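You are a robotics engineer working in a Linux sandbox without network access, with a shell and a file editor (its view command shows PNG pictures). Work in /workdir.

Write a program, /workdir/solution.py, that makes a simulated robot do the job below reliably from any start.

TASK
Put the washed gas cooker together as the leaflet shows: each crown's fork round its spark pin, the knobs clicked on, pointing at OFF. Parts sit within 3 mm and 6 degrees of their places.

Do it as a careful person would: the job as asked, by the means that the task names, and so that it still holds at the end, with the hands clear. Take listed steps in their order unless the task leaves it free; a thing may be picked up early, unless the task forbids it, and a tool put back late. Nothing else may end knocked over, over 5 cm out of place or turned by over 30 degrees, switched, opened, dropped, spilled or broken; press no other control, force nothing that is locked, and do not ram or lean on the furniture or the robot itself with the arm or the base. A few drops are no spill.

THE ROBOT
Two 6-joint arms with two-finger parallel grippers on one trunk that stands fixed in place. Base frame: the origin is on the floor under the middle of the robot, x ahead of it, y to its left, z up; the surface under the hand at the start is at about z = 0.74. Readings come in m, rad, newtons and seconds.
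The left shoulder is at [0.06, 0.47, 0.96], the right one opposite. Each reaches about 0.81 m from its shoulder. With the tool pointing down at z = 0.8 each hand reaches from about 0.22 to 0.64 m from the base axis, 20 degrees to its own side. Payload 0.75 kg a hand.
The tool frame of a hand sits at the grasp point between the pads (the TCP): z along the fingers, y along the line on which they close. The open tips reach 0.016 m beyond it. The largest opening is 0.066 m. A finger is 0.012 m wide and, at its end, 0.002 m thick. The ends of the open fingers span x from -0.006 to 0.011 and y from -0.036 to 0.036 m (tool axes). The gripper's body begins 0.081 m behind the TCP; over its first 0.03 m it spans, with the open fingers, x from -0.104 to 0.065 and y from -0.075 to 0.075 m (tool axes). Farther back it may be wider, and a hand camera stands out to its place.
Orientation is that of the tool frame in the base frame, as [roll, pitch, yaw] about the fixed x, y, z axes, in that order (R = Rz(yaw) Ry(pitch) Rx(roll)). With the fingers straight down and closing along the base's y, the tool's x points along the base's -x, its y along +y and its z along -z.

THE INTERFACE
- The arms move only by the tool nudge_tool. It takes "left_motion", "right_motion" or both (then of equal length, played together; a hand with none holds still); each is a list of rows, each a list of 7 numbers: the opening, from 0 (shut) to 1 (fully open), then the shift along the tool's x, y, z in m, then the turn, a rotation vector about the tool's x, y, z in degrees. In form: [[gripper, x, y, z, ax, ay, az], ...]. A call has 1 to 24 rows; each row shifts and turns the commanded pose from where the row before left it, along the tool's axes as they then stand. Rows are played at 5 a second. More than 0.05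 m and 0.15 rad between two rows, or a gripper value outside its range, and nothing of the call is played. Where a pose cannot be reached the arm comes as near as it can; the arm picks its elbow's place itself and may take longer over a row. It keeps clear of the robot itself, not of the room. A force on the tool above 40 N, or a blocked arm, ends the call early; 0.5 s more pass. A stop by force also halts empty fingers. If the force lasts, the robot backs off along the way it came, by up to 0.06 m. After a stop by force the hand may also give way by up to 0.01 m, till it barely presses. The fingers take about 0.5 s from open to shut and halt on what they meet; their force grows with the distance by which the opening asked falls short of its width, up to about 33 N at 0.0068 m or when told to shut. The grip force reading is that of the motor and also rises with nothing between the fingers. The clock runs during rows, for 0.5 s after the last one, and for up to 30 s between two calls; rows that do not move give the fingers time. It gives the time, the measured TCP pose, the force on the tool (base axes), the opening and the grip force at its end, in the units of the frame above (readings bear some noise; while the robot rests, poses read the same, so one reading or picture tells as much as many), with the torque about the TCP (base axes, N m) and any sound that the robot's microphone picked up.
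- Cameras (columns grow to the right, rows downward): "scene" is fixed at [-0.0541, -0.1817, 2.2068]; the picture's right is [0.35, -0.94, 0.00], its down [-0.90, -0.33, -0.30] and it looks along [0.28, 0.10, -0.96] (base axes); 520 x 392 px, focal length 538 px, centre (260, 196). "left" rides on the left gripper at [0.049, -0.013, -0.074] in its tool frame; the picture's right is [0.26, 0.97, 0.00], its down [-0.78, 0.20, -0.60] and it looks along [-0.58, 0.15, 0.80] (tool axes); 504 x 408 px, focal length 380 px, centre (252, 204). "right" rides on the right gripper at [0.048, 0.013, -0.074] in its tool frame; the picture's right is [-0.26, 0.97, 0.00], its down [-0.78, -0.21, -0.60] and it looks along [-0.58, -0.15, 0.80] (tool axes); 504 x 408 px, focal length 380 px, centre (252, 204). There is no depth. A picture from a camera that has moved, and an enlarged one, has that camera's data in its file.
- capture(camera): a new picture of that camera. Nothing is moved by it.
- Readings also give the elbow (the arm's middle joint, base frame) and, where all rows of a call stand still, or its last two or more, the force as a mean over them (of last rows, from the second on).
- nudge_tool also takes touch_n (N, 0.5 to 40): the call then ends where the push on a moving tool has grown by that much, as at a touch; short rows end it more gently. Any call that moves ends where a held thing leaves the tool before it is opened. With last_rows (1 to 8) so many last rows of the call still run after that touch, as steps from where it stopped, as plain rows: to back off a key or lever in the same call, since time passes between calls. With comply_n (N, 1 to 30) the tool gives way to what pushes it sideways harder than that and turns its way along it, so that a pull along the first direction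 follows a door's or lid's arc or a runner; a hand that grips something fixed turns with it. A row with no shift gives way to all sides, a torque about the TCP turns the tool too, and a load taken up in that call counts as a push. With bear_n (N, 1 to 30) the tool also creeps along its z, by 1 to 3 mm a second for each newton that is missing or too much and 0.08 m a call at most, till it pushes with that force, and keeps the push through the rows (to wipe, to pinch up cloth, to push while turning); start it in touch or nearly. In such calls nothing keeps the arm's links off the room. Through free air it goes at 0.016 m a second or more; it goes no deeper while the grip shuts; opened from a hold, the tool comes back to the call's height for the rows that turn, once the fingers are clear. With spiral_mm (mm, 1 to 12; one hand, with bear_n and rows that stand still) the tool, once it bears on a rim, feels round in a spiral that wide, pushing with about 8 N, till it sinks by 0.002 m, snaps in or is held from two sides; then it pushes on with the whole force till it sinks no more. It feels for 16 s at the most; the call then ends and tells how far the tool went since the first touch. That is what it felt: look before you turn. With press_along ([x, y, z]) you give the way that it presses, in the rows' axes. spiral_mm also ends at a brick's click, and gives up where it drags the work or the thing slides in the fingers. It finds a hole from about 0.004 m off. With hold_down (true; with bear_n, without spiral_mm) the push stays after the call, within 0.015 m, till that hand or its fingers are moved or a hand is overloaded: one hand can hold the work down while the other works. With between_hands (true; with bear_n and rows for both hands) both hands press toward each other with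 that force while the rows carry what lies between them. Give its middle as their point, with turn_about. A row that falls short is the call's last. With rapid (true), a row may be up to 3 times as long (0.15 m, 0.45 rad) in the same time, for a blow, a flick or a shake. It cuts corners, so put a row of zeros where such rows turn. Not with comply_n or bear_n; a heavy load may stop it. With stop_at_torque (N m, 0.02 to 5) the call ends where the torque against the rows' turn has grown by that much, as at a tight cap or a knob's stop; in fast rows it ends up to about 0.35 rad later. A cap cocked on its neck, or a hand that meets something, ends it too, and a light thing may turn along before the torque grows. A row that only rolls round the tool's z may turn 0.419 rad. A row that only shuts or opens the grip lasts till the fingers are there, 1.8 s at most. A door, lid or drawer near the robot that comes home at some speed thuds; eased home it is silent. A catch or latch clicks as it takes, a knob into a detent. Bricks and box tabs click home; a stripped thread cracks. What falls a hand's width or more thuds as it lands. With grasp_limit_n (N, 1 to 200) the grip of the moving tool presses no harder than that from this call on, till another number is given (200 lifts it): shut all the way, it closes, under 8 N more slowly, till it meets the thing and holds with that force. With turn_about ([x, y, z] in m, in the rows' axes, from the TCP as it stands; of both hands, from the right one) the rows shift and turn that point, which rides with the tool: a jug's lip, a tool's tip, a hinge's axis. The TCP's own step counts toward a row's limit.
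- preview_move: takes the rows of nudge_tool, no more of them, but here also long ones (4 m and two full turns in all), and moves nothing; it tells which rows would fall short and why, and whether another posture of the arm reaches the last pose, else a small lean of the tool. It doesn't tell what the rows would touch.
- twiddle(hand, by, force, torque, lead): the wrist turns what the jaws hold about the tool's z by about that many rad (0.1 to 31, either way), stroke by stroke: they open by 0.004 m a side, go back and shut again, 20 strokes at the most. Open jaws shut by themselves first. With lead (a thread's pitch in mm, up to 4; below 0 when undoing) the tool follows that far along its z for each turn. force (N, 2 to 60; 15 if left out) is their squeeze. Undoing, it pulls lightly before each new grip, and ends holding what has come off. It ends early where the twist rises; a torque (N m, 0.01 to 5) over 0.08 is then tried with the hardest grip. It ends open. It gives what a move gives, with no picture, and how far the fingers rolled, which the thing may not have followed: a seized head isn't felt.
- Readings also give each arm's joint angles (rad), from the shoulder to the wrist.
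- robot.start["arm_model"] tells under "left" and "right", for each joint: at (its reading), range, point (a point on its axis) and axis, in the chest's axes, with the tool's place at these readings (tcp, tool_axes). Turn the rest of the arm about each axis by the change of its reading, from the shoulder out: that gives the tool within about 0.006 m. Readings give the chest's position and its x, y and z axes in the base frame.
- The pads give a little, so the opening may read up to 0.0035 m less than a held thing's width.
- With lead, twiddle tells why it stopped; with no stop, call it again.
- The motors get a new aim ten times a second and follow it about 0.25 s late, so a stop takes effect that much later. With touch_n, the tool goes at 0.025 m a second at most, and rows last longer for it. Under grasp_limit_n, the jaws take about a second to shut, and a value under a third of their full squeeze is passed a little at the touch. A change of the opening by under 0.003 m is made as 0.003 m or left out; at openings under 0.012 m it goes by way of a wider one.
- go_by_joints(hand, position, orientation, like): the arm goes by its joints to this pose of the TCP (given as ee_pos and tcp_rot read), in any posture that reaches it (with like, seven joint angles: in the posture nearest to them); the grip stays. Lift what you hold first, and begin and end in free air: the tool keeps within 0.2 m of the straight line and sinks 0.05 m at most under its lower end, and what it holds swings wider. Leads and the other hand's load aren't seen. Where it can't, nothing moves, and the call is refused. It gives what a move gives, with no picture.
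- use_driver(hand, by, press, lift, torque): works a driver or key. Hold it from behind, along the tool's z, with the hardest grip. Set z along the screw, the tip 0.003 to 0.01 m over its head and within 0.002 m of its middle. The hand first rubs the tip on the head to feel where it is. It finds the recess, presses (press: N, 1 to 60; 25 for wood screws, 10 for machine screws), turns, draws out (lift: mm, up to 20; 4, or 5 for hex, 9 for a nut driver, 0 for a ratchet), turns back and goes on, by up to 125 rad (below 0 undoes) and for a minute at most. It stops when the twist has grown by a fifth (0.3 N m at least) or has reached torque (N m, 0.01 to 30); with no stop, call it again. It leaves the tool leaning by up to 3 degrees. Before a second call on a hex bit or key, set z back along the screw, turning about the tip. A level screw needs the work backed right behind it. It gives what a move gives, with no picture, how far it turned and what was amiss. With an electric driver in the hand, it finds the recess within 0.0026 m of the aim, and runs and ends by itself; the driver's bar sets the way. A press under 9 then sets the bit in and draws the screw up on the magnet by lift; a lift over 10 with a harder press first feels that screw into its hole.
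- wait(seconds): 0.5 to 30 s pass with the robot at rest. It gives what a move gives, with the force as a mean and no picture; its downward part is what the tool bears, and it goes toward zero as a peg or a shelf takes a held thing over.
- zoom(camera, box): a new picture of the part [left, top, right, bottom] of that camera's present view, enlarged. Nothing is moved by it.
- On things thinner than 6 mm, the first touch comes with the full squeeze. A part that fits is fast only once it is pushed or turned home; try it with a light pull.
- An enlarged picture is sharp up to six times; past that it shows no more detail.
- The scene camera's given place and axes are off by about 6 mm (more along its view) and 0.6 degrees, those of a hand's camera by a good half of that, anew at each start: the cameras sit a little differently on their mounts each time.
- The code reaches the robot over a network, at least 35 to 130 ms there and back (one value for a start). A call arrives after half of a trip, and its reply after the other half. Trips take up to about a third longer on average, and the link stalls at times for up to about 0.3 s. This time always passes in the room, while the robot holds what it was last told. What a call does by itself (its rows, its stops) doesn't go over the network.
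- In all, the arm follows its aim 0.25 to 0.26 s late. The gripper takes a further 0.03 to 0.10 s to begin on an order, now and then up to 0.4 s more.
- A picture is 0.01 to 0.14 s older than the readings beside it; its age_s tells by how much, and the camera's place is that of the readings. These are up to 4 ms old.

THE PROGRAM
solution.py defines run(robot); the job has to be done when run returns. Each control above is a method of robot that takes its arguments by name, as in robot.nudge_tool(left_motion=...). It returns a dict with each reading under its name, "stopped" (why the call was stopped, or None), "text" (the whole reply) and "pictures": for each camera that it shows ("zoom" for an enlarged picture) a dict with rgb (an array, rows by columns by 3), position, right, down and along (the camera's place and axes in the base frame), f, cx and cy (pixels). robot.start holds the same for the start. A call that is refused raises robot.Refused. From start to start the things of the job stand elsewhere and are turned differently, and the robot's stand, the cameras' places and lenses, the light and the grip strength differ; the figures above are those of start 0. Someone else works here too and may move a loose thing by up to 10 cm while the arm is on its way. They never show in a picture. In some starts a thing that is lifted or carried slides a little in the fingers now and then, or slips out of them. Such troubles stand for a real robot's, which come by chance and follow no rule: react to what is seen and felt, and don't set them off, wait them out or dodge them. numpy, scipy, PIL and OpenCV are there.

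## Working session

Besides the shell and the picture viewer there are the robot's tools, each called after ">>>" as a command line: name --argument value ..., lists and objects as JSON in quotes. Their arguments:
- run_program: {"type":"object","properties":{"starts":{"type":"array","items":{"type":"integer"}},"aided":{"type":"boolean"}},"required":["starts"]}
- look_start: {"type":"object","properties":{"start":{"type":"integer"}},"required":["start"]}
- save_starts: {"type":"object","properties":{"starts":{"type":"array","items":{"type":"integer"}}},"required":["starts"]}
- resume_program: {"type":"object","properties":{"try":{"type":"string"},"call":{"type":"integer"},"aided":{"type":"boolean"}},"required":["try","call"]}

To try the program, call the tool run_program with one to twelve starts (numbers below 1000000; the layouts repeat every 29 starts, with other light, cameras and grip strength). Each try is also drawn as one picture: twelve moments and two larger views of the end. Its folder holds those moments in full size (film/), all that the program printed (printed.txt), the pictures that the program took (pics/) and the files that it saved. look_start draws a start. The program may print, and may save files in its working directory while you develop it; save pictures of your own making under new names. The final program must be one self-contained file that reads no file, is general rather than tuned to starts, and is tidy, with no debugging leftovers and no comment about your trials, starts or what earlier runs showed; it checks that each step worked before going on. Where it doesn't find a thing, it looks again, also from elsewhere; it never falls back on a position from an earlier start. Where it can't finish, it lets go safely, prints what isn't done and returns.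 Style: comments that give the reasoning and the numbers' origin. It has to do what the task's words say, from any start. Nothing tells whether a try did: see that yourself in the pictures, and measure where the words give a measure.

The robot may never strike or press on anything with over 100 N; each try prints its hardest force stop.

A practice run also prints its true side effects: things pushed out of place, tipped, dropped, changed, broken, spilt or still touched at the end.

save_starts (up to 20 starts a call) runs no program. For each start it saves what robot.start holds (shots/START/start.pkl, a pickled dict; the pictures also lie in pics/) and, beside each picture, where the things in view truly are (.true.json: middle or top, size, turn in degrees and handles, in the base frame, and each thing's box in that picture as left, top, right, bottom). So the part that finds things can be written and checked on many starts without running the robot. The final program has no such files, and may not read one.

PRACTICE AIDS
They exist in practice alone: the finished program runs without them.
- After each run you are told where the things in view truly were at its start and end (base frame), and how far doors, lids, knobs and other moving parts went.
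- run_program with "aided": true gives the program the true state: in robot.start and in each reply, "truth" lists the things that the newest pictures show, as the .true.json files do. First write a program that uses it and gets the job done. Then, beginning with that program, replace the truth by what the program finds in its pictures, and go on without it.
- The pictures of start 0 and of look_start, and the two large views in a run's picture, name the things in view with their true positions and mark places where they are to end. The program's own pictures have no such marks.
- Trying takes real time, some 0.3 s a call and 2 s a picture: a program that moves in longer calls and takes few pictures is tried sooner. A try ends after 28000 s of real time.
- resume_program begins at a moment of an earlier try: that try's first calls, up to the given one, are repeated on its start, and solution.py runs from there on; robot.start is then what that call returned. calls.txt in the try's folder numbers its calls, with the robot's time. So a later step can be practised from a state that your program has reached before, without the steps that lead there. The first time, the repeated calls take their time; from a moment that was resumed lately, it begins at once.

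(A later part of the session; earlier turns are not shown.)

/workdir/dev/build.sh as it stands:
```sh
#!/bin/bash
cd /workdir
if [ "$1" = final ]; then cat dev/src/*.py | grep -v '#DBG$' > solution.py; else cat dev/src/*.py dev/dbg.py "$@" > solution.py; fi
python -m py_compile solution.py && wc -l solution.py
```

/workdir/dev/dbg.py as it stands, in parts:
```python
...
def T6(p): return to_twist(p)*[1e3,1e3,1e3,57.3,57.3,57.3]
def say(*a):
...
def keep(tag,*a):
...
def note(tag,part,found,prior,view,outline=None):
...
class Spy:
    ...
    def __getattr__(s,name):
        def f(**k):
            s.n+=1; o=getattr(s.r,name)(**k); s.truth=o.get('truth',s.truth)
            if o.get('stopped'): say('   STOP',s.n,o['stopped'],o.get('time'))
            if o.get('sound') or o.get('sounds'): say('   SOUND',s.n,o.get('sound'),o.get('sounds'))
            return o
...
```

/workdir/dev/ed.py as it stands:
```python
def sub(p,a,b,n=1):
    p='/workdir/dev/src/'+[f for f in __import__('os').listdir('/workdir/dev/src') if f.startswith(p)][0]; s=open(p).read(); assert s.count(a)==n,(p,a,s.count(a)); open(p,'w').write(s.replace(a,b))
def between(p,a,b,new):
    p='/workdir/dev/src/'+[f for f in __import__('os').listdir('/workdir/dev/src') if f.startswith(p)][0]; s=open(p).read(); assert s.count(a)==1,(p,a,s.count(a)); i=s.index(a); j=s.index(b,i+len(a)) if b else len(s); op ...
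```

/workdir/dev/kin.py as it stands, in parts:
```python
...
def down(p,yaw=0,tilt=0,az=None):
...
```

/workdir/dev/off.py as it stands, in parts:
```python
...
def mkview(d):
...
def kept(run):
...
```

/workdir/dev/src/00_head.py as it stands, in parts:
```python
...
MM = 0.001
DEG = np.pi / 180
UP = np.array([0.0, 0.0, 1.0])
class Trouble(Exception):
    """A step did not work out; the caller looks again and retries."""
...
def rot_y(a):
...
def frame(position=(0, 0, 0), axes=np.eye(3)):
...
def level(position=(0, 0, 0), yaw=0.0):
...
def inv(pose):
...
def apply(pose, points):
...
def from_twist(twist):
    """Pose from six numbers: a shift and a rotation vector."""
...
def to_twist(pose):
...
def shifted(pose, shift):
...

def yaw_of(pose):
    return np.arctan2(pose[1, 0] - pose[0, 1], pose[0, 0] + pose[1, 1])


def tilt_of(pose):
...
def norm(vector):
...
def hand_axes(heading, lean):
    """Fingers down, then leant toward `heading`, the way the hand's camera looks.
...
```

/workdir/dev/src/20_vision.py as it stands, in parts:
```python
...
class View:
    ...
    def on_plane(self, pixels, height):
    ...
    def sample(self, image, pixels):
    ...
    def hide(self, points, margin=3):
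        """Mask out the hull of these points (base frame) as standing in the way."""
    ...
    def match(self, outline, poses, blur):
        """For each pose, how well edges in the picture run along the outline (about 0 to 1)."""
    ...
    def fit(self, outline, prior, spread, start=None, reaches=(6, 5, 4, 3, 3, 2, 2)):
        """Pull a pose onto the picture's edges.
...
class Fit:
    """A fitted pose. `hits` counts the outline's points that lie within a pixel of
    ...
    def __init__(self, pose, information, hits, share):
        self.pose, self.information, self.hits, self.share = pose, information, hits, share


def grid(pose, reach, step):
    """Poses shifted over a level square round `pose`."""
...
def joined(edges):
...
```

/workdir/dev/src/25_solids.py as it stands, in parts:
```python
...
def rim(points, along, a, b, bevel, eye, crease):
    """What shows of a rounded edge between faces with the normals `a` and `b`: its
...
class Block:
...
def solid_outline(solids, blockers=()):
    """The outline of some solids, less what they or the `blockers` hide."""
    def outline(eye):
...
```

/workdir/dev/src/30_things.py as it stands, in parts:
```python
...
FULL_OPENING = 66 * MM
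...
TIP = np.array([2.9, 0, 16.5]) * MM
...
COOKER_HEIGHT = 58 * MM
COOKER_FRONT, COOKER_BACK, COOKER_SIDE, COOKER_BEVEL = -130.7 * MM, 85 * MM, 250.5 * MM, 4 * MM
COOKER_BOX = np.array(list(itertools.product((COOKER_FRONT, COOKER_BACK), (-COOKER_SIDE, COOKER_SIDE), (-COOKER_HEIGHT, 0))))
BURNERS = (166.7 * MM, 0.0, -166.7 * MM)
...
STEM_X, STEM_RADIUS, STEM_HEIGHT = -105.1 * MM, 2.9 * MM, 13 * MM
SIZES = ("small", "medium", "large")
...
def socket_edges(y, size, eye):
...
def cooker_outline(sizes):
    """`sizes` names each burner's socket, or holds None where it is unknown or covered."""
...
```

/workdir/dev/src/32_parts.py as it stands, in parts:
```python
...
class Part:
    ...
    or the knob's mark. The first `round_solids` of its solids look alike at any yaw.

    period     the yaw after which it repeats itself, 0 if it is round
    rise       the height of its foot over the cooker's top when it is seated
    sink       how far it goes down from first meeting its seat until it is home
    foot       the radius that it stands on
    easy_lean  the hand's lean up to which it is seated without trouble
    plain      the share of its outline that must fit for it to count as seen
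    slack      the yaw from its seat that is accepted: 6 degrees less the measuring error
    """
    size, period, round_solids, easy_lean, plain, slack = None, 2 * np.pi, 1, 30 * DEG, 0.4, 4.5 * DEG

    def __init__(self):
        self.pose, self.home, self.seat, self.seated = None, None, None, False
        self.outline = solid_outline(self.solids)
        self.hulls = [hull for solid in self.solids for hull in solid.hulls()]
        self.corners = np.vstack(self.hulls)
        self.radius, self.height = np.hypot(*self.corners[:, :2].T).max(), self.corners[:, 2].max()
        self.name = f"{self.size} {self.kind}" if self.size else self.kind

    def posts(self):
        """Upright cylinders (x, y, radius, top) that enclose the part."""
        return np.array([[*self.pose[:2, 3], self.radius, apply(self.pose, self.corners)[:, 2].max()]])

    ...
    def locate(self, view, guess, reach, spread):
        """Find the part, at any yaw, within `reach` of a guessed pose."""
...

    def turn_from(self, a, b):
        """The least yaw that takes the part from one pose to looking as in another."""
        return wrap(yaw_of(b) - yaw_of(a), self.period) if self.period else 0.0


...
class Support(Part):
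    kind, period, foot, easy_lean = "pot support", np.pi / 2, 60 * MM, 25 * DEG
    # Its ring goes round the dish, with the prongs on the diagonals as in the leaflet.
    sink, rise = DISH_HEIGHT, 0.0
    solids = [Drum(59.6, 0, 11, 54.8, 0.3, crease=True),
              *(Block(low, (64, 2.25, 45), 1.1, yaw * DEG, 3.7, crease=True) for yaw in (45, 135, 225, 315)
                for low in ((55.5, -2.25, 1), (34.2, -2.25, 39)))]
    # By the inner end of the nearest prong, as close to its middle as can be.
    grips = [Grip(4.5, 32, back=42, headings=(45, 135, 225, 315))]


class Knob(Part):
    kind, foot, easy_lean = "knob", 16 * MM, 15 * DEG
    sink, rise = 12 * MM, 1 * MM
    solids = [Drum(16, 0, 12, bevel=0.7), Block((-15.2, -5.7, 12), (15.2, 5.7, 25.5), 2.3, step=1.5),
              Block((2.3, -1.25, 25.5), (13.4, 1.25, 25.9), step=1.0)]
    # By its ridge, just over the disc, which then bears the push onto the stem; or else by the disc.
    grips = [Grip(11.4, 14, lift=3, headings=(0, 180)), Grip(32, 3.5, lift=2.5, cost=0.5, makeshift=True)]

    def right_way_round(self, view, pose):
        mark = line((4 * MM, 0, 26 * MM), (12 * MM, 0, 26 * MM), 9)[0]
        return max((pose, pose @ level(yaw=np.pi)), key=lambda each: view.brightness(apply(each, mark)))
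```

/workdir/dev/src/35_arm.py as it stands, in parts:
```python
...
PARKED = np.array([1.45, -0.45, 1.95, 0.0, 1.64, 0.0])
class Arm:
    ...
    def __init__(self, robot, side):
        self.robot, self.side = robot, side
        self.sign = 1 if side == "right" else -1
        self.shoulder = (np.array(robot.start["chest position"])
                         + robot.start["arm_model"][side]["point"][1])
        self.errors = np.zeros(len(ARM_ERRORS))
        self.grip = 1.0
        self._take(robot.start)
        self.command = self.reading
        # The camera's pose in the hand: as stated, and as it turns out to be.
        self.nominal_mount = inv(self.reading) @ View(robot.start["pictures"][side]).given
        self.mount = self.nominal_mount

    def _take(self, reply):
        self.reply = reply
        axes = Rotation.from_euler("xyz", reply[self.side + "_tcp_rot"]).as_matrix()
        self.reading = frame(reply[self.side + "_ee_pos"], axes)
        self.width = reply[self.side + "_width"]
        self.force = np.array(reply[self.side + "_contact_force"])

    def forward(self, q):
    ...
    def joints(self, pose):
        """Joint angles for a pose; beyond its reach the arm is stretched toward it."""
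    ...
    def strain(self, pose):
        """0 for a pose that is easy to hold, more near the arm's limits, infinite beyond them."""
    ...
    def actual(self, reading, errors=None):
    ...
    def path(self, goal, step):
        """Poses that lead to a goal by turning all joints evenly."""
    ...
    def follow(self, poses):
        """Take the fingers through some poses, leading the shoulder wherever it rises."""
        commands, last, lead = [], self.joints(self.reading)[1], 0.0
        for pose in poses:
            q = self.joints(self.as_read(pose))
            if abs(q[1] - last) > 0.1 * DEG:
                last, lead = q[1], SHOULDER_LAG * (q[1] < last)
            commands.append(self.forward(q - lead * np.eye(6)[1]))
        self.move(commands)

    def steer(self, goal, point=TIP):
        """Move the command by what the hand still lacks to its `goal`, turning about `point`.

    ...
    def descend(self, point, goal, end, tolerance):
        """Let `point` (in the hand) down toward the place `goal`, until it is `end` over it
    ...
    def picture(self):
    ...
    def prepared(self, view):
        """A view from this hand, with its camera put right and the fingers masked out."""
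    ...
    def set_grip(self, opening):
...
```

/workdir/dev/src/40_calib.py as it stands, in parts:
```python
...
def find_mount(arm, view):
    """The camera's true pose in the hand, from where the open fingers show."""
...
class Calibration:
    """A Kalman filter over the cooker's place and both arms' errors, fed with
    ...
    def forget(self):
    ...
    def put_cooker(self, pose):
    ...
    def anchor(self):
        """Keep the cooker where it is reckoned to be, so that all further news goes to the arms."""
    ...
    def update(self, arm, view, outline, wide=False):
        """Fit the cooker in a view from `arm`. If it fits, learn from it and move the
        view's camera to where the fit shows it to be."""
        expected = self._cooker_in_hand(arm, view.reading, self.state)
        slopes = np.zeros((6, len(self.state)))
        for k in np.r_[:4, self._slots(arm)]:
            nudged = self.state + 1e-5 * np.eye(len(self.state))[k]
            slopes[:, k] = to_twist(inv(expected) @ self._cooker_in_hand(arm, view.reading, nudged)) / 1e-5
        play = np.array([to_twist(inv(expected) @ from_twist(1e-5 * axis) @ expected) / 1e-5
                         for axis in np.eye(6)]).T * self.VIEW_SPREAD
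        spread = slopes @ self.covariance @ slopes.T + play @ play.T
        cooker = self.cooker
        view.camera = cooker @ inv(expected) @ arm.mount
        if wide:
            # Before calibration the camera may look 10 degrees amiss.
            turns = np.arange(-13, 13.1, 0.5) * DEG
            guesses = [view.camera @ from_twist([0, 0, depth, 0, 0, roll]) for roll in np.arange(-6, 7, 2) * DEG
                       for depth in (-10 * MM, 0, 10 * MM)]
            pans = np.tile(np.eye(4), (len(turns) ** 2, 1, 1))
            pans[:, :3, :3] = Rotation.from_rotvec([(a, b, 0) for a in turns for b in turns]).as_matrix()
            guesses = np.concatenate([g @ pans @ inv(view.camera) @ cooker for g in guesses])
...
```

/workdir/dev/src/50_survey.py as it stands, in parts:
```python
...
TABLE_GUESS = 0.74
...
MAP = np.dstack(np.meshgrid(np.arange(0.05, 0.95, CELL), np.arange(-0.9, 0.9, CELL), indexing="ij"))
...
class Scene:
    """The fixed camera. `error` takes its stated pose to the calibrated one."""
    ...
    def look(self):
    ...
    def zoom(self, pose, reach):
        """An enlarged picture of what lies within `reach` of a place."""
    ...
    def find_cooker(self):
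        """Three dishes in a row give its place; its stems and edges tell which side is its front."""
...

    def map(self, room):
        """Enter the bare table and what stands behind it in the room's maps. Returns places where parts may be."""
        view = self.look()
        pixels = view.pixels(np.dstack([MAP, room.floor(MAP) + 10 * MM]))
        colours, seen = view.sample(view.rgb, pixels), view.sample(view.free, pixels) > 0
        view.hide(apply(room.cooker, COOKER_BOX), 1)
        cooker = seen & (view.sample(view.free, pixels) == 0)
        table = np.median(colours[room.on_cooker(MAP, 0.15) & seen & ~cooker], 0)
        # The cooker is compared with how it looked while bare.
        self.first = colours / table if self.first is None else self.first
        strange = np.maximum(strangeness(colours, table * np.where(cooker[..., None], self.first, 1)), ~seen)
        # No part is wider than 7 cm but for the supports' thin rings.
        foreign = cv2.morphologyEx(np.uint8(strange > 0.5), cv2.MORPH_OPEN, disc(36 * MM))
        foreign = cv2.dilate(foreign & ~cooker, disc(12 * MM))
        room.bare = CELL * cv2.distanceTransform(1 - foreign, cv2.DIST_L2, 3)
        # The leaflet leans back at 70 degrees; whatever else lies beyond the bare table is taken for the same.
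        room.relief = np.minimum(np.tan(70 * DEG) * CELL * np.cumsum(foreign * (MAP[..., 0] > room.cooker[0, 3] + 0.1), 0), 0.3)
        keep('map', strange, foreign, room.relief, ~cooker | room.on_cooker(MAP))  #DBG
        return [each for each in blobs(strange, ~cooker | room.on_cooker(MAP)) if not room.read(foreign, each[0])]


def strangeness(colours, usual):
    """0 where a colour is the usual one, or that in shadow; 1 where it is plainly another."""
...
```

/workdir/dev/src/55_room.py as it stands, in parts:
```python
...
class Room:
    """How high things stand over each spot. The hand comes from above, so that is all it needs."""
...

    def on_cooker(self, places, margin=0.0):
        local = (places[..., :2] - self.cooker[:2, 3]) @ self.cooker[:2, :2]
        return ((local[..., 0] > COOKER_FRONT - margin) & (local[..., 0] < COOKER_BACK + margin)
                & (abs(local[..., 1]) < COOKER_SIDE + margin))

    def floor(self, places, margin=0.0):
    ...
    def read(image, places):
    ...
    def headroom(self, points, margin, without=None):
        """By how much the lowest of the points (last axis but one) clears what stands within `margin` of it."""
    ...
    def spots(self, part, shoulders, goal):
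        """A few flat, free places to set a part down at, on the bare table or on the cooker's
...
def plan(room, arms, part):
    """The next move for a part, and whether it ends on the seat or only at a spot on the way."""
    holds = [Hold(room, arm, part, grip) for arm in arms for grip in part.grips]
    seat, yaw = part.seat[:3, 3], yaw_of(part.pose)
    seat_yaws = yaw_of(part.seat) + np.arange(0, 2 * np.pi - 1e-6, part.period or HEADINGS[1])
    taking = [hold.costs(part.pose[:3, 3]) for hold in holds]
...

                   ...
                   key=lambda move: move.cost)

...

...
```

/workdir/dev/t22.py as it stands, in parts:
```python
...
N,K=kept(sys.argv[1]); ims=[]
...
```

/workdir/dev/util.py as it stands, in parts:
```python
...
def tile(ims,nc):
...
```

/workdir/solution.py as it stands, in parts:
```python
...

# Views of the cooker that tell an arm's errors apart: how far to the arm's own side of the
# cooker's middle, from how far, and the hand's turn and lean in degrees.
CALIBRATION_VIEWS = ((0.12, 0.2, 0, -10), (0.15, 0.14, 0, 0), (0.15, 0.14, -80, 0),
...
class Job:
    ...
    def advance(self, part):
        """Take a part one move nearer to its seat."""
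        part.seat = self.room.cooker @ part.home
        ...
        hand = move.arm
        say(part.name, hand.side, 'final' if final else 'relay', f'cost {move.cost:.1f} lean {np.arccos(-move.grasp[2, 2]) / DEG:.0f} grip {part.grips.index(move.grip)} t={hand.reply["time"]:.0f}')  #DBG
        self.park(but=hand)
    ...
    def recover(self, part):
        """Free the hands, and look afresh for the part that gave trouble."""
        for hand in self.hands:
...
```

```bash
cd /workdir/dev; python - <<'E'
from ed import *
# ---- poses helper
sub('00','def yaw_of(pose):','''def spread_at(pose, deviations):
    """The covariance, in a thing's own frame, of errors in the frame in which it has this pose."""
    errors = np.array([to_twist(inv(pose) @ from_twist(1e-5 * axis) @ pose) / 1e-5 for axis in np.eye(6)]).T * deviations
    return errors @ errors.T


def yaw_of(pose):''')
between('40','        play = np.array(','        cooker = self.cooker\n','''        spread = slopes @ self.covariance @ slopes.T + spread_at(expected, self.VIEW_SPREAD)
''')
sub('20','''        self.pose, self.information, self.hits, self.share = pose, information, hits, share
''','''        self.pose, self.information, self.hits, self.share = pose, information, hits, share
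        # For telling models apart: up to a third of an outline meets edges by chance.
        self.merit = hits - hits / max(share, 1e-6) / 3
''')
# ---- parts
sub('32','''    slack      the yaw''','''    askew      how far it may sit rolled or turned between the pads
    slack      the yaw''')
sub('32','''    size, period, round_solids, easy_lean, plain, slack = None, 2 * np.pi, 1, 30 * DEG, 0.4, 4.5 * DEG
''','''    size, period, round_solids, easy_lean = None, 2 * np.pi, 1, 30 * DEG
    plain, askew, slack = 0.4, 3 * DEG, 4.5 * DEG
''')
sub('32','self.pose, self.home, self.seat, self.seated = None, None, None, False','self.pose, self.last_seen, self.home, self.seated, self.troubles = None, None, None, False, 0')
sub('32','''    kind, period, foot, easy_lean = "pot support", np.pi / 2, 60 * MM, 25 * DEG
''','''    kind, period, foot, easy_lean, askew = "pot support", np.pi / 2, 60 * MM, 25 * DEG, 0.5 * DEG
''')
sub('32','    sink, rise = 12 * MM, 1 * MM','    sink, rise = 13 * MM, 2.5 * MM')
sub('55','''    seat, yaw = part.seat[:3, 3], yaw_of(part.pose)
    seat_yaws = yaw_of(part.seat) +''','''    seat, yaw = room.seat(part)[:3, 3], yaw_of(part.pose)
    seat_yaws = yaw_of(room.cooker) +''')
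sub('55','''    def on_cooker(self''','''    def seat(self, part):
        return self.cooker @ part.home

    def hide_parts(self, view, but=()):
        for part in self.parts:
            if part not in but and part.pose is not None:
                for hull in part.hulls:
                    view.hide(apply(part.pose, hull), 5)

    def on_cooker(self''')
# ---- arm
sub('35','''        self.grip = 1.0
''','''        self.grip, self.heard = 1.0, ""
''')
sub('35','''        self.reply = reply
''','''        self.reply = reply
        self.heard += str(reply.get("heard", ""))
''')
sub('35','''        commands, last, lead = [], self.joints(self.reading)[1], 0.0
''','''        commands, last, lead = [], self.joints(self.reading)[1], 0.0
        before = self.joints(self.reading), self.joints(self.command)  #DBG
''')
sub('35','''        self.move(commands)

    def steer''','''        self.move(commands)
        keep('follow', self.side, before, np.array([self.joints(c) for c in commands]), self.joints(self.reading), (self.pose - poses[-1])[:3, 3])  #DBG

    def steer''')
E
cat > src/60_hand.py <<'E'
# ---------------------------------------------------------------- taking and putting

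# On its way the hand sags by up to 2.5 cm and strays about as far from its path.
CLEARANCE, BERTH = 45 * MM, 35 * MM
# From here in the grasp's frame the camera sees a part whole, beyond the fingertips.
VIEWPOINT = frame((10 * MM, 0, -55 * MM))
# How far a part may be from where it is expected: standing on a flat top, and lying anyhow.
STANDING = np.r_[5 * MM, 5 * MM, 2 * MM, 0.5 * DEG, 0.5 * DEG, 5 * DEG]
ANYHOW = np.r_[5 * MM, 5 * MM, 5 * MM, 8 * DEG, 8 * DEG, 8 * DEG]


class Hand(Arm):
    """An arm at work in the room. `part` is what it holds, and `held` that part's pose in the hand."""

    def __init__(self, robot, side):
        super().__init__(robot, side)
        self.room, self.part, self.held, self.parked = None, None, None, False
        self.opening = FULL_OPENING

    def travel(self, goal):
        """Take the hand to a pose: straight up, over what stands between, and straight down."""
        points = self.hull(self.width)
        if self.part:
            points = np.vstack([points, apply(self.held, self.part.corners)])
        poses = self.path(goal, 40 * MM)
        lifts = CLEARANCE - self.room.headroom(np.array([apply(pose, points) for pose in poses]), BERTH, self.part)
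        # The arm trails by more than a row, so it rises two rows early and sinks two rows late.
        over = [shifted(pose, UP * max(0, *lifts[max(0, k - 2):k + 3])) for k, pose in enumerate(poses)]
        self.parked = False
        self.follow(over[:1] * 2 + over + over[-1:] * 2 + [goal])

    def park(self):
        if not self.parked:
            self.travel(self.actual(self.forward(PARKED)))
            self.parked = True

    def overlook(self, aim, distance, turn=0.0, lean=0.0):
        """A pose from which the camera shows a place, leaning as much more as the arm needs; or None."""
        heading = np.arctan2(*(aim - self.shoulder)[1::-1]) + self.sign * turn
        for more in np.arange(0, 45, 5) * DEG:
            axes = hand_axes(heading, lean + more)
            pose = frame(aim - axes @ (-0.3 * distance, 0, distance - 30 * MM), axes)
            if np.isfinite(self.strain(pose)) and self.room.headroom(apply(pose, self.hull(FULL_OPENING)), BERTH) > 30 * MM:
                return pose
        return None

    def go_to_view(self, grasp):
        pose = grasp @ VIEWPOINT
        short = 20 * MM - self.room.headroom(apply(pose, self.hull(self.opening)), 12 * MM)
        self.travel(shifted(pose, UP * max(0, short)))

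    def find(self, part, reach):
        """Measure a part that lies within `reach` of where it is thought to be."""
        view = self.look()
        standing, tilted = (part.locate(view, guess, reach, spread) for guess, spread in (
            (level(part.pose[:3, 3], yaw_of(part.pose)), STANDING), (part.pose, ANYHOW)))
        # With its tilt left free a model always fits a little better.
        found = tilted if tilted.hits > 1.2 * standing.hits else standing
        note('find' if found is standing else 'findT', part, found, part.pose, view)  #DBG
        if found.share < part.plain:
            raise Trouble("it is not where it was")
        turn = yaw_of(part.pose) + part.turn_from(part.pose, found.pose) - yaw_of(found.pose)
        part.pose = found.pose @ level(yaw=turn)

    def take(self, part, move):
        """Close on a part that has just been measured, and lift it a little."""
        grasp = level(part.pose[:3, 3], yaw_of(part.pose)) @ move.grasp
        for height in (35 * MM, 20 * MM):
            self.steer(shifted(grasp, UP * height))
        short = self.descend(TIP, apply(grasp, TIP), 0.0, 1.5 * MM)
        say('  at grasp', T6(inv(grasp) @ self.pose), 'tip', (apply(self.pose, TIP) - apply(grasp, TIP)) / MM)  #DBG
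        if short > 4 * MM:
            raise Trouble("a finger came down on something")
        # Closing centres it and sets it square to the pads; shift and swing along them remain.
        off = to_twist(frame(-TIP) @ inv(self.pose) @ part.pose @ move.grasp @ frame(TIP)) * (1, 0, 1, 0, 1, 0)
        self.set_grip(0)
        say('  width', round(self.width / MM, 1), move.grip.width / MM)  #DBG
        # The pads give by up to 3.5 mm.
        if not move.grip.width - 3.7 * MM < self.width < move.grip.width + 3 * MM:
            raise Trouble("the fingers did not close on it")
        self.part, self.held = part, frame(TIP) @ from_twist(off) @ frame(-TIP) @ inv(move.grasp)
        self.rise()
        self.look_at_load()

    def rise(self):
        self.follow([shifted(self.pose, UP * height) for height in np.arange(3, 34, 10) * MM])

    def look_at_load(self):
        """Measure the part in the fingers. Returns the view, with that part masked out."""
        part, view = self.part, self.look()
        camera, view.camera = view.camera, self.mount
        # It may have slid or swung between the pads.
        guesses = [frame(TIP + (x, 0, z), rot_y(swing)) @ frame(-TIP) @ self.held for swing in np.arange(-24, 25, 4) * DEG
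                   for x in np.arange(-8, 8.1) * MM for z in np.arange(-10, 10.1, 2) * MM]
        play = np.r_[2 * MM, part.askew * 40 * MM, 2 * MM, part.askew, 3 * DEG, part.askew]
        stayed, *slid = (view.fit(part.outline, start, spread_at(frame(-TIP) @ start, play)) for start in (
            self.held, *(guesses[k] for k in np.argsort(-view.match(part.outline, guesses, 2.0))[:3])))
        found = max(slid, key=lambda fit: fit.hits)
        found = found if found.hits > 1.1 * stayed.hits else stayed
        note('held', part, found, self.held, view)  #DBG
        if found.share < 0.7 * part.plain:
            raise Trouble("it is not seen in the fingers")
        self.held = found.pose
        for hull in part.hulls:
            view.hide(apply(self.held, hull))
        view.camera = camera
        return view

    def sight_cooker(self, view, without):
        """The cooker's pose as this arm would have to reckon it just now."""
        self.room.hide_parts(view, [without])
        found = self.room.calibration.update(self, view, cooker_outline(self.room.sizes))
        cooker = self.actual(view.reading) @ self.mount @ inv(view.camera) @ self.room.cooker
        note('cooker', None, Fit(self.room.cooker, 0, found.hits, found.share), cooker, view, cooker_outline(self.room.sizes))  #DBG
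        return cooker

    def bring(self, target, height):
        """Hold the part level, `height` over a pose."""
        self.steer(shifted(target, UP * height) @ inv(self.held), self.held[:3, 3])

    def let_go(self):
        """Open, and draw back to where the part can be seen."""
        if self.part:
            self.part.pose, self.part = self.pose @ self.held, None
        grasp = self.pose
        self.set_grip(self.opening)
        say('  opened', (self.pose - grasp)[:3, 3] / MM)  #DBG
        self.rise()
        self.go_to_view(grasp)

    def set_down(self, target):
        self.travel(shifted(target, UP * 40 * MM) @ inv(self.held))
        self.bring(target, 20 * MM)
        self.descend(self.held[:3, 3], target[:3, 3], -3 * MM, 4 * MM)
        self.let_go()

    def empty(self):
        """After trouble: put down what is still in the fingers, and get clear."""
        if self.part and self.width > 2 * MM:
            spot = self.room.spots(self.part, [self.shoulder], self.pose[:3, 3])[0]
            self.set_down(level(spot, yaw_of(self.pose @ self.held)))
        elif not self.parked:
            self.let_go()

    def seat(self, move):
        """Put the part on its seat, guided by the cooker as it shows round the part, and check it."""
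        part = self.part
        home = part.home @ level(yaw=yaw_of(move.target) - yaw_of(self.room.cooker))
        self.travel(shifted(move.target, UP * (part.sink + 35 * MM)) @ inv(self.held))
        target = self.sight_cooker(self.look_at_load(), part) @ home
        for height in (22 * MM, 14 * MM):
            self.bring(target, part.sink + height)
        self.descend(self.held[:3, 3], target[:3, 3] + UP * part.sink, 9 * MM, 2 * MM)
        target = self.sight_cooker(self.look_at_load(), part) @ home
        say('  hover', T6(inv(target) @ self.pose @ self.held))  #DBG
        self.heard = ""
        left = self.descend(self.held[:3, 3], target[:3, 3] + UP * part.sink, -4 * MM, 0.7 * MM)
        say('  mouth', left / MM, T6(inv(target) @ self.pose @ self.held))  #DBG
        # A support finds its way down the dish's slope; the others may have come down on a rim.
        if left > -2.5 * MM and not isinstance(part, Support):
            self.play([], rest=24, bear_n=8, spiral_mm=4, press_along=(-self.pose[2, :3]).tolist())
            say('  spiral', self.force, T6(inv(target) @ self.pose @ self.held))  #DBG
        for _ in range(3):
            left = (self.pose @ self.held)[2, 3] - target[2, 3]
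            if left > 2 * MM and self.force[2] < 9:
                self.move([shifted(self.command, -UP * min(left, 4 * MM))])
                say('    sink', T6(inv(target) @ self.pose @ self.held), self.force)  #DBG
        fast = not isinstance(part, Knob) or self.click()
        say('  end', T6(inv(target) @ self.pose @ self.held))  #DBG
        self.let_go()
        part.seated = self.check(part, target) and fast

    def click(self):
        """Push down, harder each time, until a click is heard; such fits take 5 to 25 N."""
        for force in (12, 20, 28):
            if "click" not in self.heard:
                self.play([shifted(self.command, -UP * 1.5 * MM * k) for k in range(1, 25)], touch_n=force)
                say('  press', force, self.force, self.heard)  #DBG
        return "click" in self.heard

    def check(self, part, target):
        """Whether a part that was just let go of sits on its seat, measured against the cooker."""
        view = self.look()
        found = max(view.fit(part.outline, target, ANYHOW), part.locate(view, part.pose, 4 * MM, ANYHOW),
                    key=lambda fit: fit.hits)
        note('check', part, found, part.pose, view)  #DBG
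        if found.share < part.plain:
            raise Trouble("it is not seen on its seat")
        for hull in part.hulls:
            view.hide(apply(found.pose, hull))
        in_view = inv(view.camera) @ found.pose
        self.sight_cooker(view, part)
        part.pose = view.camera @ in_view
        return part.sits_on(self.room.seat(part))


E
python - <<'E'
from ed import *
sub('32','''    def turn_from(self, a, b):''','''    def sits_on(self, seat):
        """Once down, a part is held within 1 mm; caught on a rim it is 4 mm aside or up, or tilts by 7 degrees or more."""
        off = inv(seat) @ self.pose
        say('  OFF SEAT', T6(off)[:5], self.turn_from(seat, self.pose) / DEG)  #DBG
        return (norm(off[:2, 3]) < 2.7 * MM and abs(off[2, 3]) < 3.5 * MM and tilt_of(off) < 4.5 * DEG
                and abs(self.turn_from(seat, self.pose)) < self.slack)

    def turn_from(self, a, b):''')
between('50','    def map(self, room):','        # No part is wider','''    def align(self, room):
        """Put the camera's pose right by the cooker; it is given to 1.5 cm and 0.6 degrees."""
        view = self.zoom(room.cooker, COOKER_SIDE + 20 * MM)
        room.hide_parts(view)
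        found = view.fit(cooker_outline(room.sizes), room.cooker, [5 * MM, 5 * MM, 15 * MM] + [0.6 * DEG] * 3)
        note('align', None, found, room.cooker, view, cooker_outline(room.sizes))  #DBG
        if found.share > 0.3:
            self.error = room.cooker @ inv(found.pose) @ self.error

    def map(self, room):
        """Enter the bare table and what stands behind it in the room's maps. Returns places where parts may be."""
        view = self.look()
        self.first = self.first or view
        pixels = view.pixels(np.dstack([MAP, room.floor(MAP) + 10 * MM]))
        colours, seen = view.sample(view.rgb, pixels), view.sample(view.free, pixels) > 0
        view.hide(apply(room.cooker, COOKER_BOX), 1)
        cooker = seen & (view.sample(view.free, pixels) == 0)
        table = np.median(colours[room.on_cooker(MAP, 0.15) & seen & ~cooker], 0)
        # The cooker is compared with how it looked while bare.
        usual = np.where(cooker[..., None], view.sample(self.first.rgb, pixels), table)
        strange = np.maximum(strangeness(colours, usual), ~seen)
''')
E
cat > src/70_job.py <<'E'
# ---------------------------------------------------------------- the job

# Views of the cooker that tell an arm's errors apart: how far to the arm's own side of the
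# cooker's middle, from how far, and the hand's turn and lean in degrees.
CALIBRATION_VIEWS = ((0.12, 0.2, 0, -10), (0.15, 0.14, 0, 0), (0.15, 0.14, -80, 0),
                     (0.15, 0.14, 80, 0), (0.0, 0.14, 0, 20), (0.08, 0.12, -30, 0))
# A hand's camera takes in some 25 by 15 cm from 22 cm away.
SEARCH_PLACES = [np.array(place) for place in itertools.product((0.25, 0.39, 0.53, 0.67), np.arange(-0.6, 0.61, 0.2))]
# Three parts take three to six moves; the rest is for trouble.
MOVES_PER_STEP = 24


class Job:
    def __init__(self, robot):
        self.hands = [Hand(robot, side) for side in ("left", "right")]
        self.scene, self.calibration = Scene(robot), Calibration(self.hands)
        self.calibration.put_cooker(level((0, 0, TABLE_GUESS + COOKER_HEIGHT)))
        self.parts = ([kind(size) for kind in (Crown, Cap) for size in SIZES]
                      + [kind() for kind in (Support, Knob) for _ in BURNERS])
        self.room = Room(self.calibration, self.parts)
        for hand in self.hands:
            hand.room = self.room

    def park(self, but=None):
        for hand in self.hands:
            if hand is not but:
                hand.park()

    def calibration_views(self, hand):
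        self.park(but=hand)
        views = []
        for aside, distance, turn, lean in CALIBRATION_VIEWS:
            aim = apply(self.room.cooker, (-30 * MM, 0, 0))
            aim[1] = np.clip(aim[1] - hand.sign * aside, -0.3, 0.3)
            pose = hand.overlook(aim, distance, turn * DEG, lean * DEG)
            if pose is not None:
                hand.travel(pose)
                views.append(hand.picture())
        mounts = [find_mount(hand, view) for view in views]
        say('  mounts', [(round(m.share, 2), (m.pose[:3, 3] / MM).round(1).tolist()) for m in mounts])  #DBG
        hand.mount = max(mounts, key=lambda fit: fit.hits).pose
        return [hand.prepared(view) for view in views]

    def calibrate(self):
        self.park()
        cooker = self.scene.find_cooker()
        self.calibration.put_cooker(cooker)
        self.scene.map(self.room)
        views = [(hand, k, view) for hand in self.hands for k, view in enumerate(self.calibration_views(hand))]
        for hand, k, view in views:
            self.calibration.update(hand, view, cooker_outline(self.room.sizes), wide=k < 4)
        # Each burner has the socket whose rims fit best, and no two are alike.
        hits = np.array([[sum(view.fit(lambda eye: joined(socket_edges(y, size, eye)), self.room.cooker,
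                                       [0.5 * MM] * 3 + [1e-4] * 3, reaches=(3, 2, 2)).hits for _, _, view in views)
                          for size in SIZES] for y in BURNERS])
        order = max(itertools.permutations(range(3)), key=lambda order: hits[range(3), order].sum())
        self.room.sizes = [SIZES[k] for k in order]
        # A second pass starts near the answer, and has the sockets to go by.
        self.calibration.forget()
        fits = [self.calibration.update(hand, view, cooker_outline(self.room.sizes)) for hand, _, view in views]
        say('  sizes', self.room.sizes, hits.round().tolist(), [round(f.share, 2) for f in fits])  #DBG
        self.calibration.anchor()
        self.scene.error = self.room.cooker @ inv(cooker) @ self.scene.error
        self.park()
        self.scene.align(self.room)

    def survey(self):
        """With the fixed camera, see which parts have left their places, and look for those."""
        self.park()
        candidates = self.scene.map(self.room)

        def is_at(part, place, is_ring):
            return part.pose is not None and isinstance(part, Support) == is_ring and norm(part.pose[:2, 3] - place) < 25 * MM

        for part in self.parts:
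            if part.pose is not None and not self.room.on_cooker(part.pose[:3, 3]):
                if not any(is_at(part, *candidate) for candidate in candidates):
                    part.lose()
        for place, is_ring in candidates:
            missing = [part for part in self.parts if part.pose is None and isinstance(part, Support) == is_ring]
            if missing and not any(is_at(part, place, is_ring) for part in self.parts):
                guess = level((*place, self.room.floor(place)))
                view = self.scene.zoom(guess, 85 * MM)
                keep('zoom', view, guess)  #DBG
                self.identify(view, guess, missing, STANDING * (1, 1, 0.2, 0.2, 0.2, 1))

    def identify(self, view, guess, missing, spread):
        """If one of the missing parts shows near a guessed pose, enter it there."""
        free = view.free.copy()
        if not self.room.on_cooker(guess[:3, 3]):
            view.hide(apply(self.room.cooker, COOKER_BOX))
        fits = {part: part.locate(view, guess, 12 * MM, spread) for part in {part.name: part for part in missing}.values()}
        say('  blob', guess[:2, 3] / MM, [(p.name[0] + p.name[-3:], round(f.share, 2), round(f.merit)) for p, f in fits.items()])  #DBG
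        part = max(fits, key=lambda part: fits[part].merit)
        if fits[part].share > part.plain:
            part.pose = fits[part].pose
            note('seen', part, fits[part], guess, view)  #DBG
        view.free, view.fields = free, {}

    def search(self, part):
        """Look for a part with the hands' cameras, first where it was last seen."""
        last = part.last_seen[:2] if part.last_seen is not None else self.room.cooker[:2, 3]
        for place in [last] + sorted(SEARCH_PLACES, key=lambda place: norm(place - last)):
            aim = np.r_[place, self.room.floor(place)]
            hand = min(self.hands, key=lambda hand: norm(aim - hand.shoulder))
            pose = hand.overlook(aim, 0.18)
            if pose is None:
                continue
            self.park(but=hand)
            hand.grip, hand.opening = 1.0, FULL_OPENING
            hand.travel(pose)
            view = hand.look()
            self.room.hide_parts(view)
            keep('search', view, part.name)  #DBG
            for guess in likely_poses(view, part, self.room):
                self.identify(view, guess, [each for each in self.parts if each.pose is None and each is not part] + [part], ANYHOW)
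                if part.pose is not None:
                    return
        raise Trouble("it was not found")

    def assign(self, part, parts):
        """Crowns and caps go by size. Supports and knobs go where they have least far to go."""
        def home(y):
            return level((STEM_X * isinstance(part, Knob), y, part.rise))

        def cost(each, y):
            far = norm((self.room.cooker @ home(y) - each.pose)[:2, 3]) if each.pose is not None else 1.0
            return far ** 2 - (far < each.radius + 10 * MM)

        if part.size:
            part.home = home(BURNERS[self.room.sizes.index(part.size)])
        else:
            order = min(itertools.permutations(BURNERS), key=lambda order: sum(map(cost, parts, order)))
            part.home = home(order[parts.index(part)])
        if isinstance(part, Cap):
            crown = next(each for each in self.parts if isinstance(each, Crown) and each.size == part.size)
            part.home[:2, 3] = apply(inv(self.room.cooker), crown.pose[:3, 3])[:2]

    def advance(self, part):
        """Take a part one move nearer to its seat."""
        move, final = plan(self.room, self.hands, part)
        hand = move.arm
        say(part.name, hand.side, 'final' if final else 'relay', f'cost {move.cost:.1f} lean {np.arccos(-move.grasp[2, 2]) / DEG:.0f} grip {part.grips.index(move.grip)} t={hand.reply["time"]:.0f}')  #DBG
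        self.park(but=hand)
        hand.grip, hand.opening = move.grip.opening / FULL_OPENING, move.grip.opening
        hand.go_to_view(part.pose @ move.grasp)
        expected = part.pose
        hand.find(part, 20 * MM)
        # If it lies otherwise than planned for, the next move is planned anew.
        if norm((part.pose - expected)[:2, 3]) > 10 * MM or abs(part.turn_from(expected, part.pose)) > 8 * DEG:
            return
        hand.take(part, move)
        if final:
            hand.seat(move)
        else:
            hand.set_down(move.target)
            hand.find(part, 12 * MM)

    def recover(self, part):
        """Free the hands, and look afresh for the part that gave trouble."""
        for hand in self.hands:
            hand.empty()
        self.park()
        part.lose()
        # A second trouble may come from the fixed camera's mistake.
        if part.troubles % 2:
            self.survey()

    def confirm(self, parts):
        """See with the fixed camera that nothing has been knocked off its seat."""
        self.park()
        self.scene.align(self.room)
        for part in parts:
            seat, view = self.room.seat(part), self.scene.zoom(part.pose, 85 * MM)
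            found = part.locate(view, seat, 12 * MM, STANDING * (1, 1, 0.2, 0.2, 0.2, 1))
            note('confirm', part, found, seat, view)  #DBG

    def step(self, kind):
        """Seat the three parts of a kind. Returns whether they all sit."""
        parts, troubled = [part for part in self.parts if isinstance(part, kind)], None
        for _ in range(MOVES_PER_STEP):
            if all(part.seated for part in parts):
                self.confirm([part for part in self.parts if part.seated and (part in parts or not isinstance(part, Crown))])
                return True
            part = troubled or min((part for part in parts if not part.seated), key=lambda part: part.troubles // 3)
            try:
                if troubled:
                    self.recover(part)
                troubled = None
                if part.pose is None:
                    self.search(part)
                self.assign(part, parts)
                self.advance(part)
            except Trouble as trouble:
                print(f"{part.name}: {trouble}")
                say('TROUBLE', part.name, trouble)  #DBG
                troubled = part
                part.troubles += 1
        return False

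    def run(self):
        self.calibrate()
        self.survey()
        all(self.step(kind) for kind in (Crown, Cap, Support, Knob))
        self.park()


def run(robot):
    Job(robot).run()
E
python - <<'E'
from ed import *
sub('32','''    def posts(self):
        """Upright''','''    def lose(self):
        if self.pose is not None:
            self.last_seen, self.pose, self.seated = self.pose[:3, 3], None, False

    def posts(self):
        """Upright''')
s=open('src/50_survey.py').read().rstrip()+'''


def likely_poses(view, part, room):
    """The three places in a view at which edges run most like the part's round outline."""
    pixels = np.argwhere(view.free[::3, ::3])[:, ::-1] * 3.0
    places = np.vstack([view.on_plane(pixels, height) for height in (room.table, room.cooker[2, 3])])
    places = places[(abs(places[:, 2] - room.floor(places)) < MM) & (np.linalg.norm(places - view.camera[:3, 3], axis=1) < 0.45)]
    poses = np.tile(np.eye(4), (len(places), 1, 1))
    poses[:, :3, 3] = places
    scores = view.match(solid_outline(part.solids[:part.round_solids]), poses, 2.0) if len(poses) else []
    for _ in range(3 * (len(poses) > 0)):
        yield poses[scores.argmax()]
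        scores[np.linalg.norm(places - places[scores.argmax()], axis=1) < 20 * MM] = -1


'''
open('src/50_survey.py','w').write(s)
s=open('dbg.py').read().replace("if o.get('sound') or o.get('sounds'): say('   SOUND',s.n,o.get('sound'),o.get('sounds'))","if o.get('heard'): say('   HEARD',s.n,repr(o.get('heard')))")
open('dbg.py','w').write(s)
E
ls ../runs; cat t22.py | head -30; ./build.sh
```

```text
003_start0
004_start0
005_start0
006_start3
007_start0
008_start0
009_start0
009_start3
009_start7
010_start3
010_start7
011_start7
012_start29
012_start30
012_start31
012_start32
012_start33
012_start34
012_start35
012_start36
012_start37
012_start38
013_start0
014_start0
015_start3
016_start3
017_start3
018_start3
019_start3
020_start0
020_start3
from off import *
N,K=kept(sys.argv[1]); ims=[]
for tag,a in K:
    if tag=='map':
        s,f,r,sh=a; im=np.dstack([s*255,s*255,np.maximum(s*255,f*128)]).astype(np.uint8); im[...,1]=np.where(f>0,255-r*800,im[...,1])
        for b in blobs(s,sh): cv2.circle(im,(int((b[0][1]+.9)/CELL),int((b[0][0]-.05)/CELL)),2,(0,255,0) if b[1] else (0,0,255),-1)
        ims.append(cv2.resize(im[::-1,::-1],None,fx=1.6,fy=1.6))
d=sorted(glob.glob(f'/workdir/runs/{sys.argv[1]}*'))[-1]; P=sorted(glob.glob(d+'/pics/*scene.png')); print(P[:6])
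for p in sys.argv[2:]: ims.append(cv2.imread(sorted(glob.glob(d+f'/pics/*{p}*.png'))[0]))
cv2.imwrite('dev/a.png',tile(ims,2))
1627 solution.py
```

```bash
cd /workdir/dev; cat > t28.py <<'E'
from off import *
import sys
kinds=[k(s) for k in (Crown,Cap) for s in SIZES]+[Knob()]
for run in sys.argv[1:]:
    try: N,K=kept(run)
    except Exception as e: print(run,e); continue
    T=next((e[-1] for e in N.values() if e[-1]),None)
    out=[]
    for tag,a in K:
        if tag!='zoom': continue
        v=mkview(a[0]); g=a[1]
        x=min(T,key=lambda x:norm(np.array(x['centre'][:2])-g[:2,3])) if T else None
        name=x['name'] if norm(np.array(x['centre'][:2])-g[:2,3])<0.03 else 'none'
        ks=[Support()] if 'support' in name else kinds
        fs=sorted(((p.locate(v,g,12*MM,STANDING*(1,1,.2,.2,.2,1)),p) for p in ks),key=lambda e:-e[0].merit)
        ok=all(w in name for w in fs[0][1].name.split())
        out.append(f"{'' if ok else 'WRONG '+name+'>'}{fs[0][1].name[0]+fs[0][1].name[-3:]} {fs[0][0].share:.2f} {fs[0][0].merit:.0f}"+(f"/{fs[1][0].merit:.0f}" if len(fs)>1 else ''))
    print(run,' | '.join(out))
E
time python t28.py 012_start29 012_start30 012_start31 012_start32 012_start33 012_start34 012_start35 012_start36 012_start37 012_start38 020_start3 2>&1 | tail -20
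```

```text
012_start29 [Errno 2] No such file or directory: '/workdir/runs/012_start29/keep.pkl'
012_start30 [Errno 2] No such file or directory: '/workdir/runs/012_start30/keep.pkl'
012_start31 [Errno 2] No such file or directory: '/workdir/runs/012_start31/keep.pkl'
012_start32 [Errno 2] No such file or directory: '/workdir/runs/012_start32/keep.pkl'
012_start33 [Errno 2] No such file or directory: '/workdir/runs/012_start33/keep.pkl'
012_start34 [Errno 2] No such file or directory: '/workdir/runs/012_start34/keep.pkl'
012_start35 [Errno 2] No such file or directory: '/workdir/runs/012_start35/keep.pkl'
012_start36 [Errno 2] No such file or directory: '/workdir/runs/012_start36/keep.pkl'
012_start37 [Errno 2] No such file or directory: '/workdir/runs/012_start37/keep.pkl'
012_start38 [Errno 2] No such file or directory: '/workdir/runs/012_start38/keep.pkl'
020_start3 scap 0.75 33/-3 | lcap 0.78 35/4 | mcap 0.63 24/7 | knob 0.84 79/-6 | knob 0.82 74/-9 | lown 0.60 111/12 | mown 0.62 129/5 | sown 0.68 142/5 | port 0.54 90 | knob 0.92 95/-3 | WRONG none>mcap 0.26 -5/-11 | WRONG none>scap 0.22 -9/-9 | WRONG none>mcap 0.18 -10/-12 | WRONG none>scap 0.12 -17/-19 | WRONG none>mcap 0.10 -18/-20 | WRONG none>mcap 0.15 -14/-16 | WRONG none>scap 0.11 -18/-20 | port 0.46 52 | WRONG none>scap 0.19 -12/-12 | WRONG none>scap 0.11 -18/-19 | WRONG none>lcap 0.12 -12/-16 | port 0.58 90 | WRONG none>scap 0.14 -16/-16 | WRONG none>mcap 0.20 -11/-12 | WRONG none>scap 0.23 -7/-11 | WRONG none>scap 0.23 -9/-14 | WRONG none>scap 0.19 -11/-19 | WRONG none>scap 0.22 -9/-10 | WRONG none>mcap 0.14 -15/-16 | WRONG none>scap 0.22 -9/-12 | WRONG none>mcap 0.18 -12/-14 | WRONG none>scap 0.16 -14/-17 | WRONG none>lcap 0.04 -24/-26 | WRONG none>scap 0.21 -10/-14 | WRONG none>lcap 0.07 -21/-25 | WRONG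 none>scap 0.21 -10/-10 | WRONG none>knob 0.32 -2/-12 | WRONG none>knob 0.29 -6/-7 | WRONG none>lcap 0.11 -18/-25 | WRONG none>scap 0.18 -12/-16 | WRONG none>scap 0.24 -8/-11 | WRONG none>lcap 0.15 -15/-17 | WRONG none>scap 0.24 -8/-11 | WRONG none>scap 0.25 -7/-10 | WRONG none>mcap 0.08 -20/-20 | WRONG none>scap 0.10 -18/-20 | WRONG none>scap 0.01 -26/-26 | WRONG none>knob 0.29 -7/-11 | WRONG none>scap 0.35 1/-7 | WRONG none>scap 0.39 1/-5 | WRONG none>lcap 0.06 -22/-23 | WRONG none>lcap 0.11 -13/-17 | WRONG none>mcap 0.15 -15/-18 | WRONG none>lcap 0.11 -18/-20 | WRONG none>lcap 0.06 -22/-26 | WRONG none>lcap 0.05 -22/-26 | WRONG none>lcap 0.11 -18/-26 | WRONG none>lcap 0.07 -21/-22 | WRONG none>lcap 0.02 -25/-26 | WRONG none>mcap 0.01 -15/-16 | WRONG none>lcap 0.03 -24/-26 | WRONG none>lcap 0.11 -18/-25 | WRONG none>lcap 0.06 -20/-20 | WRONG none>mcap 0.07 -21/-22 | WRONG none>lcap 0.18 -13/-15 | WRONG none>lcap 0.06 -22/-26 | WRONG none>lcap 0.12 -17/-22 | WRONG none>mcap 0.10 -19/-21 | WRONG none>lcap 0.00 0/-26 | WRONG none>lcap 0.08 -21/-21 | WRONG none>scap 0.24 -8/-15 | WRONG none>lcap 0.03 -12/-13
real	0m32.040s
user	0m31.109s
sys	0m1.223s
```

```bash
cd /workdir/dev; python - <<'E'
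from ed import *
sub('20','''up to a third of an outline meets edges by chance.
        self.merit = hits - hits / max(share, 1e-6) / 3''','''up to 35 % of an outline meets edges by chance.
        self.merit = hits - 0.35 * hits / max(share, 1e-6)''')
sub('70','if fits[part].share > part.plain:','if fits[part].merit > 10:')
E
./build.sh
```

```text
1627 solution.py
```

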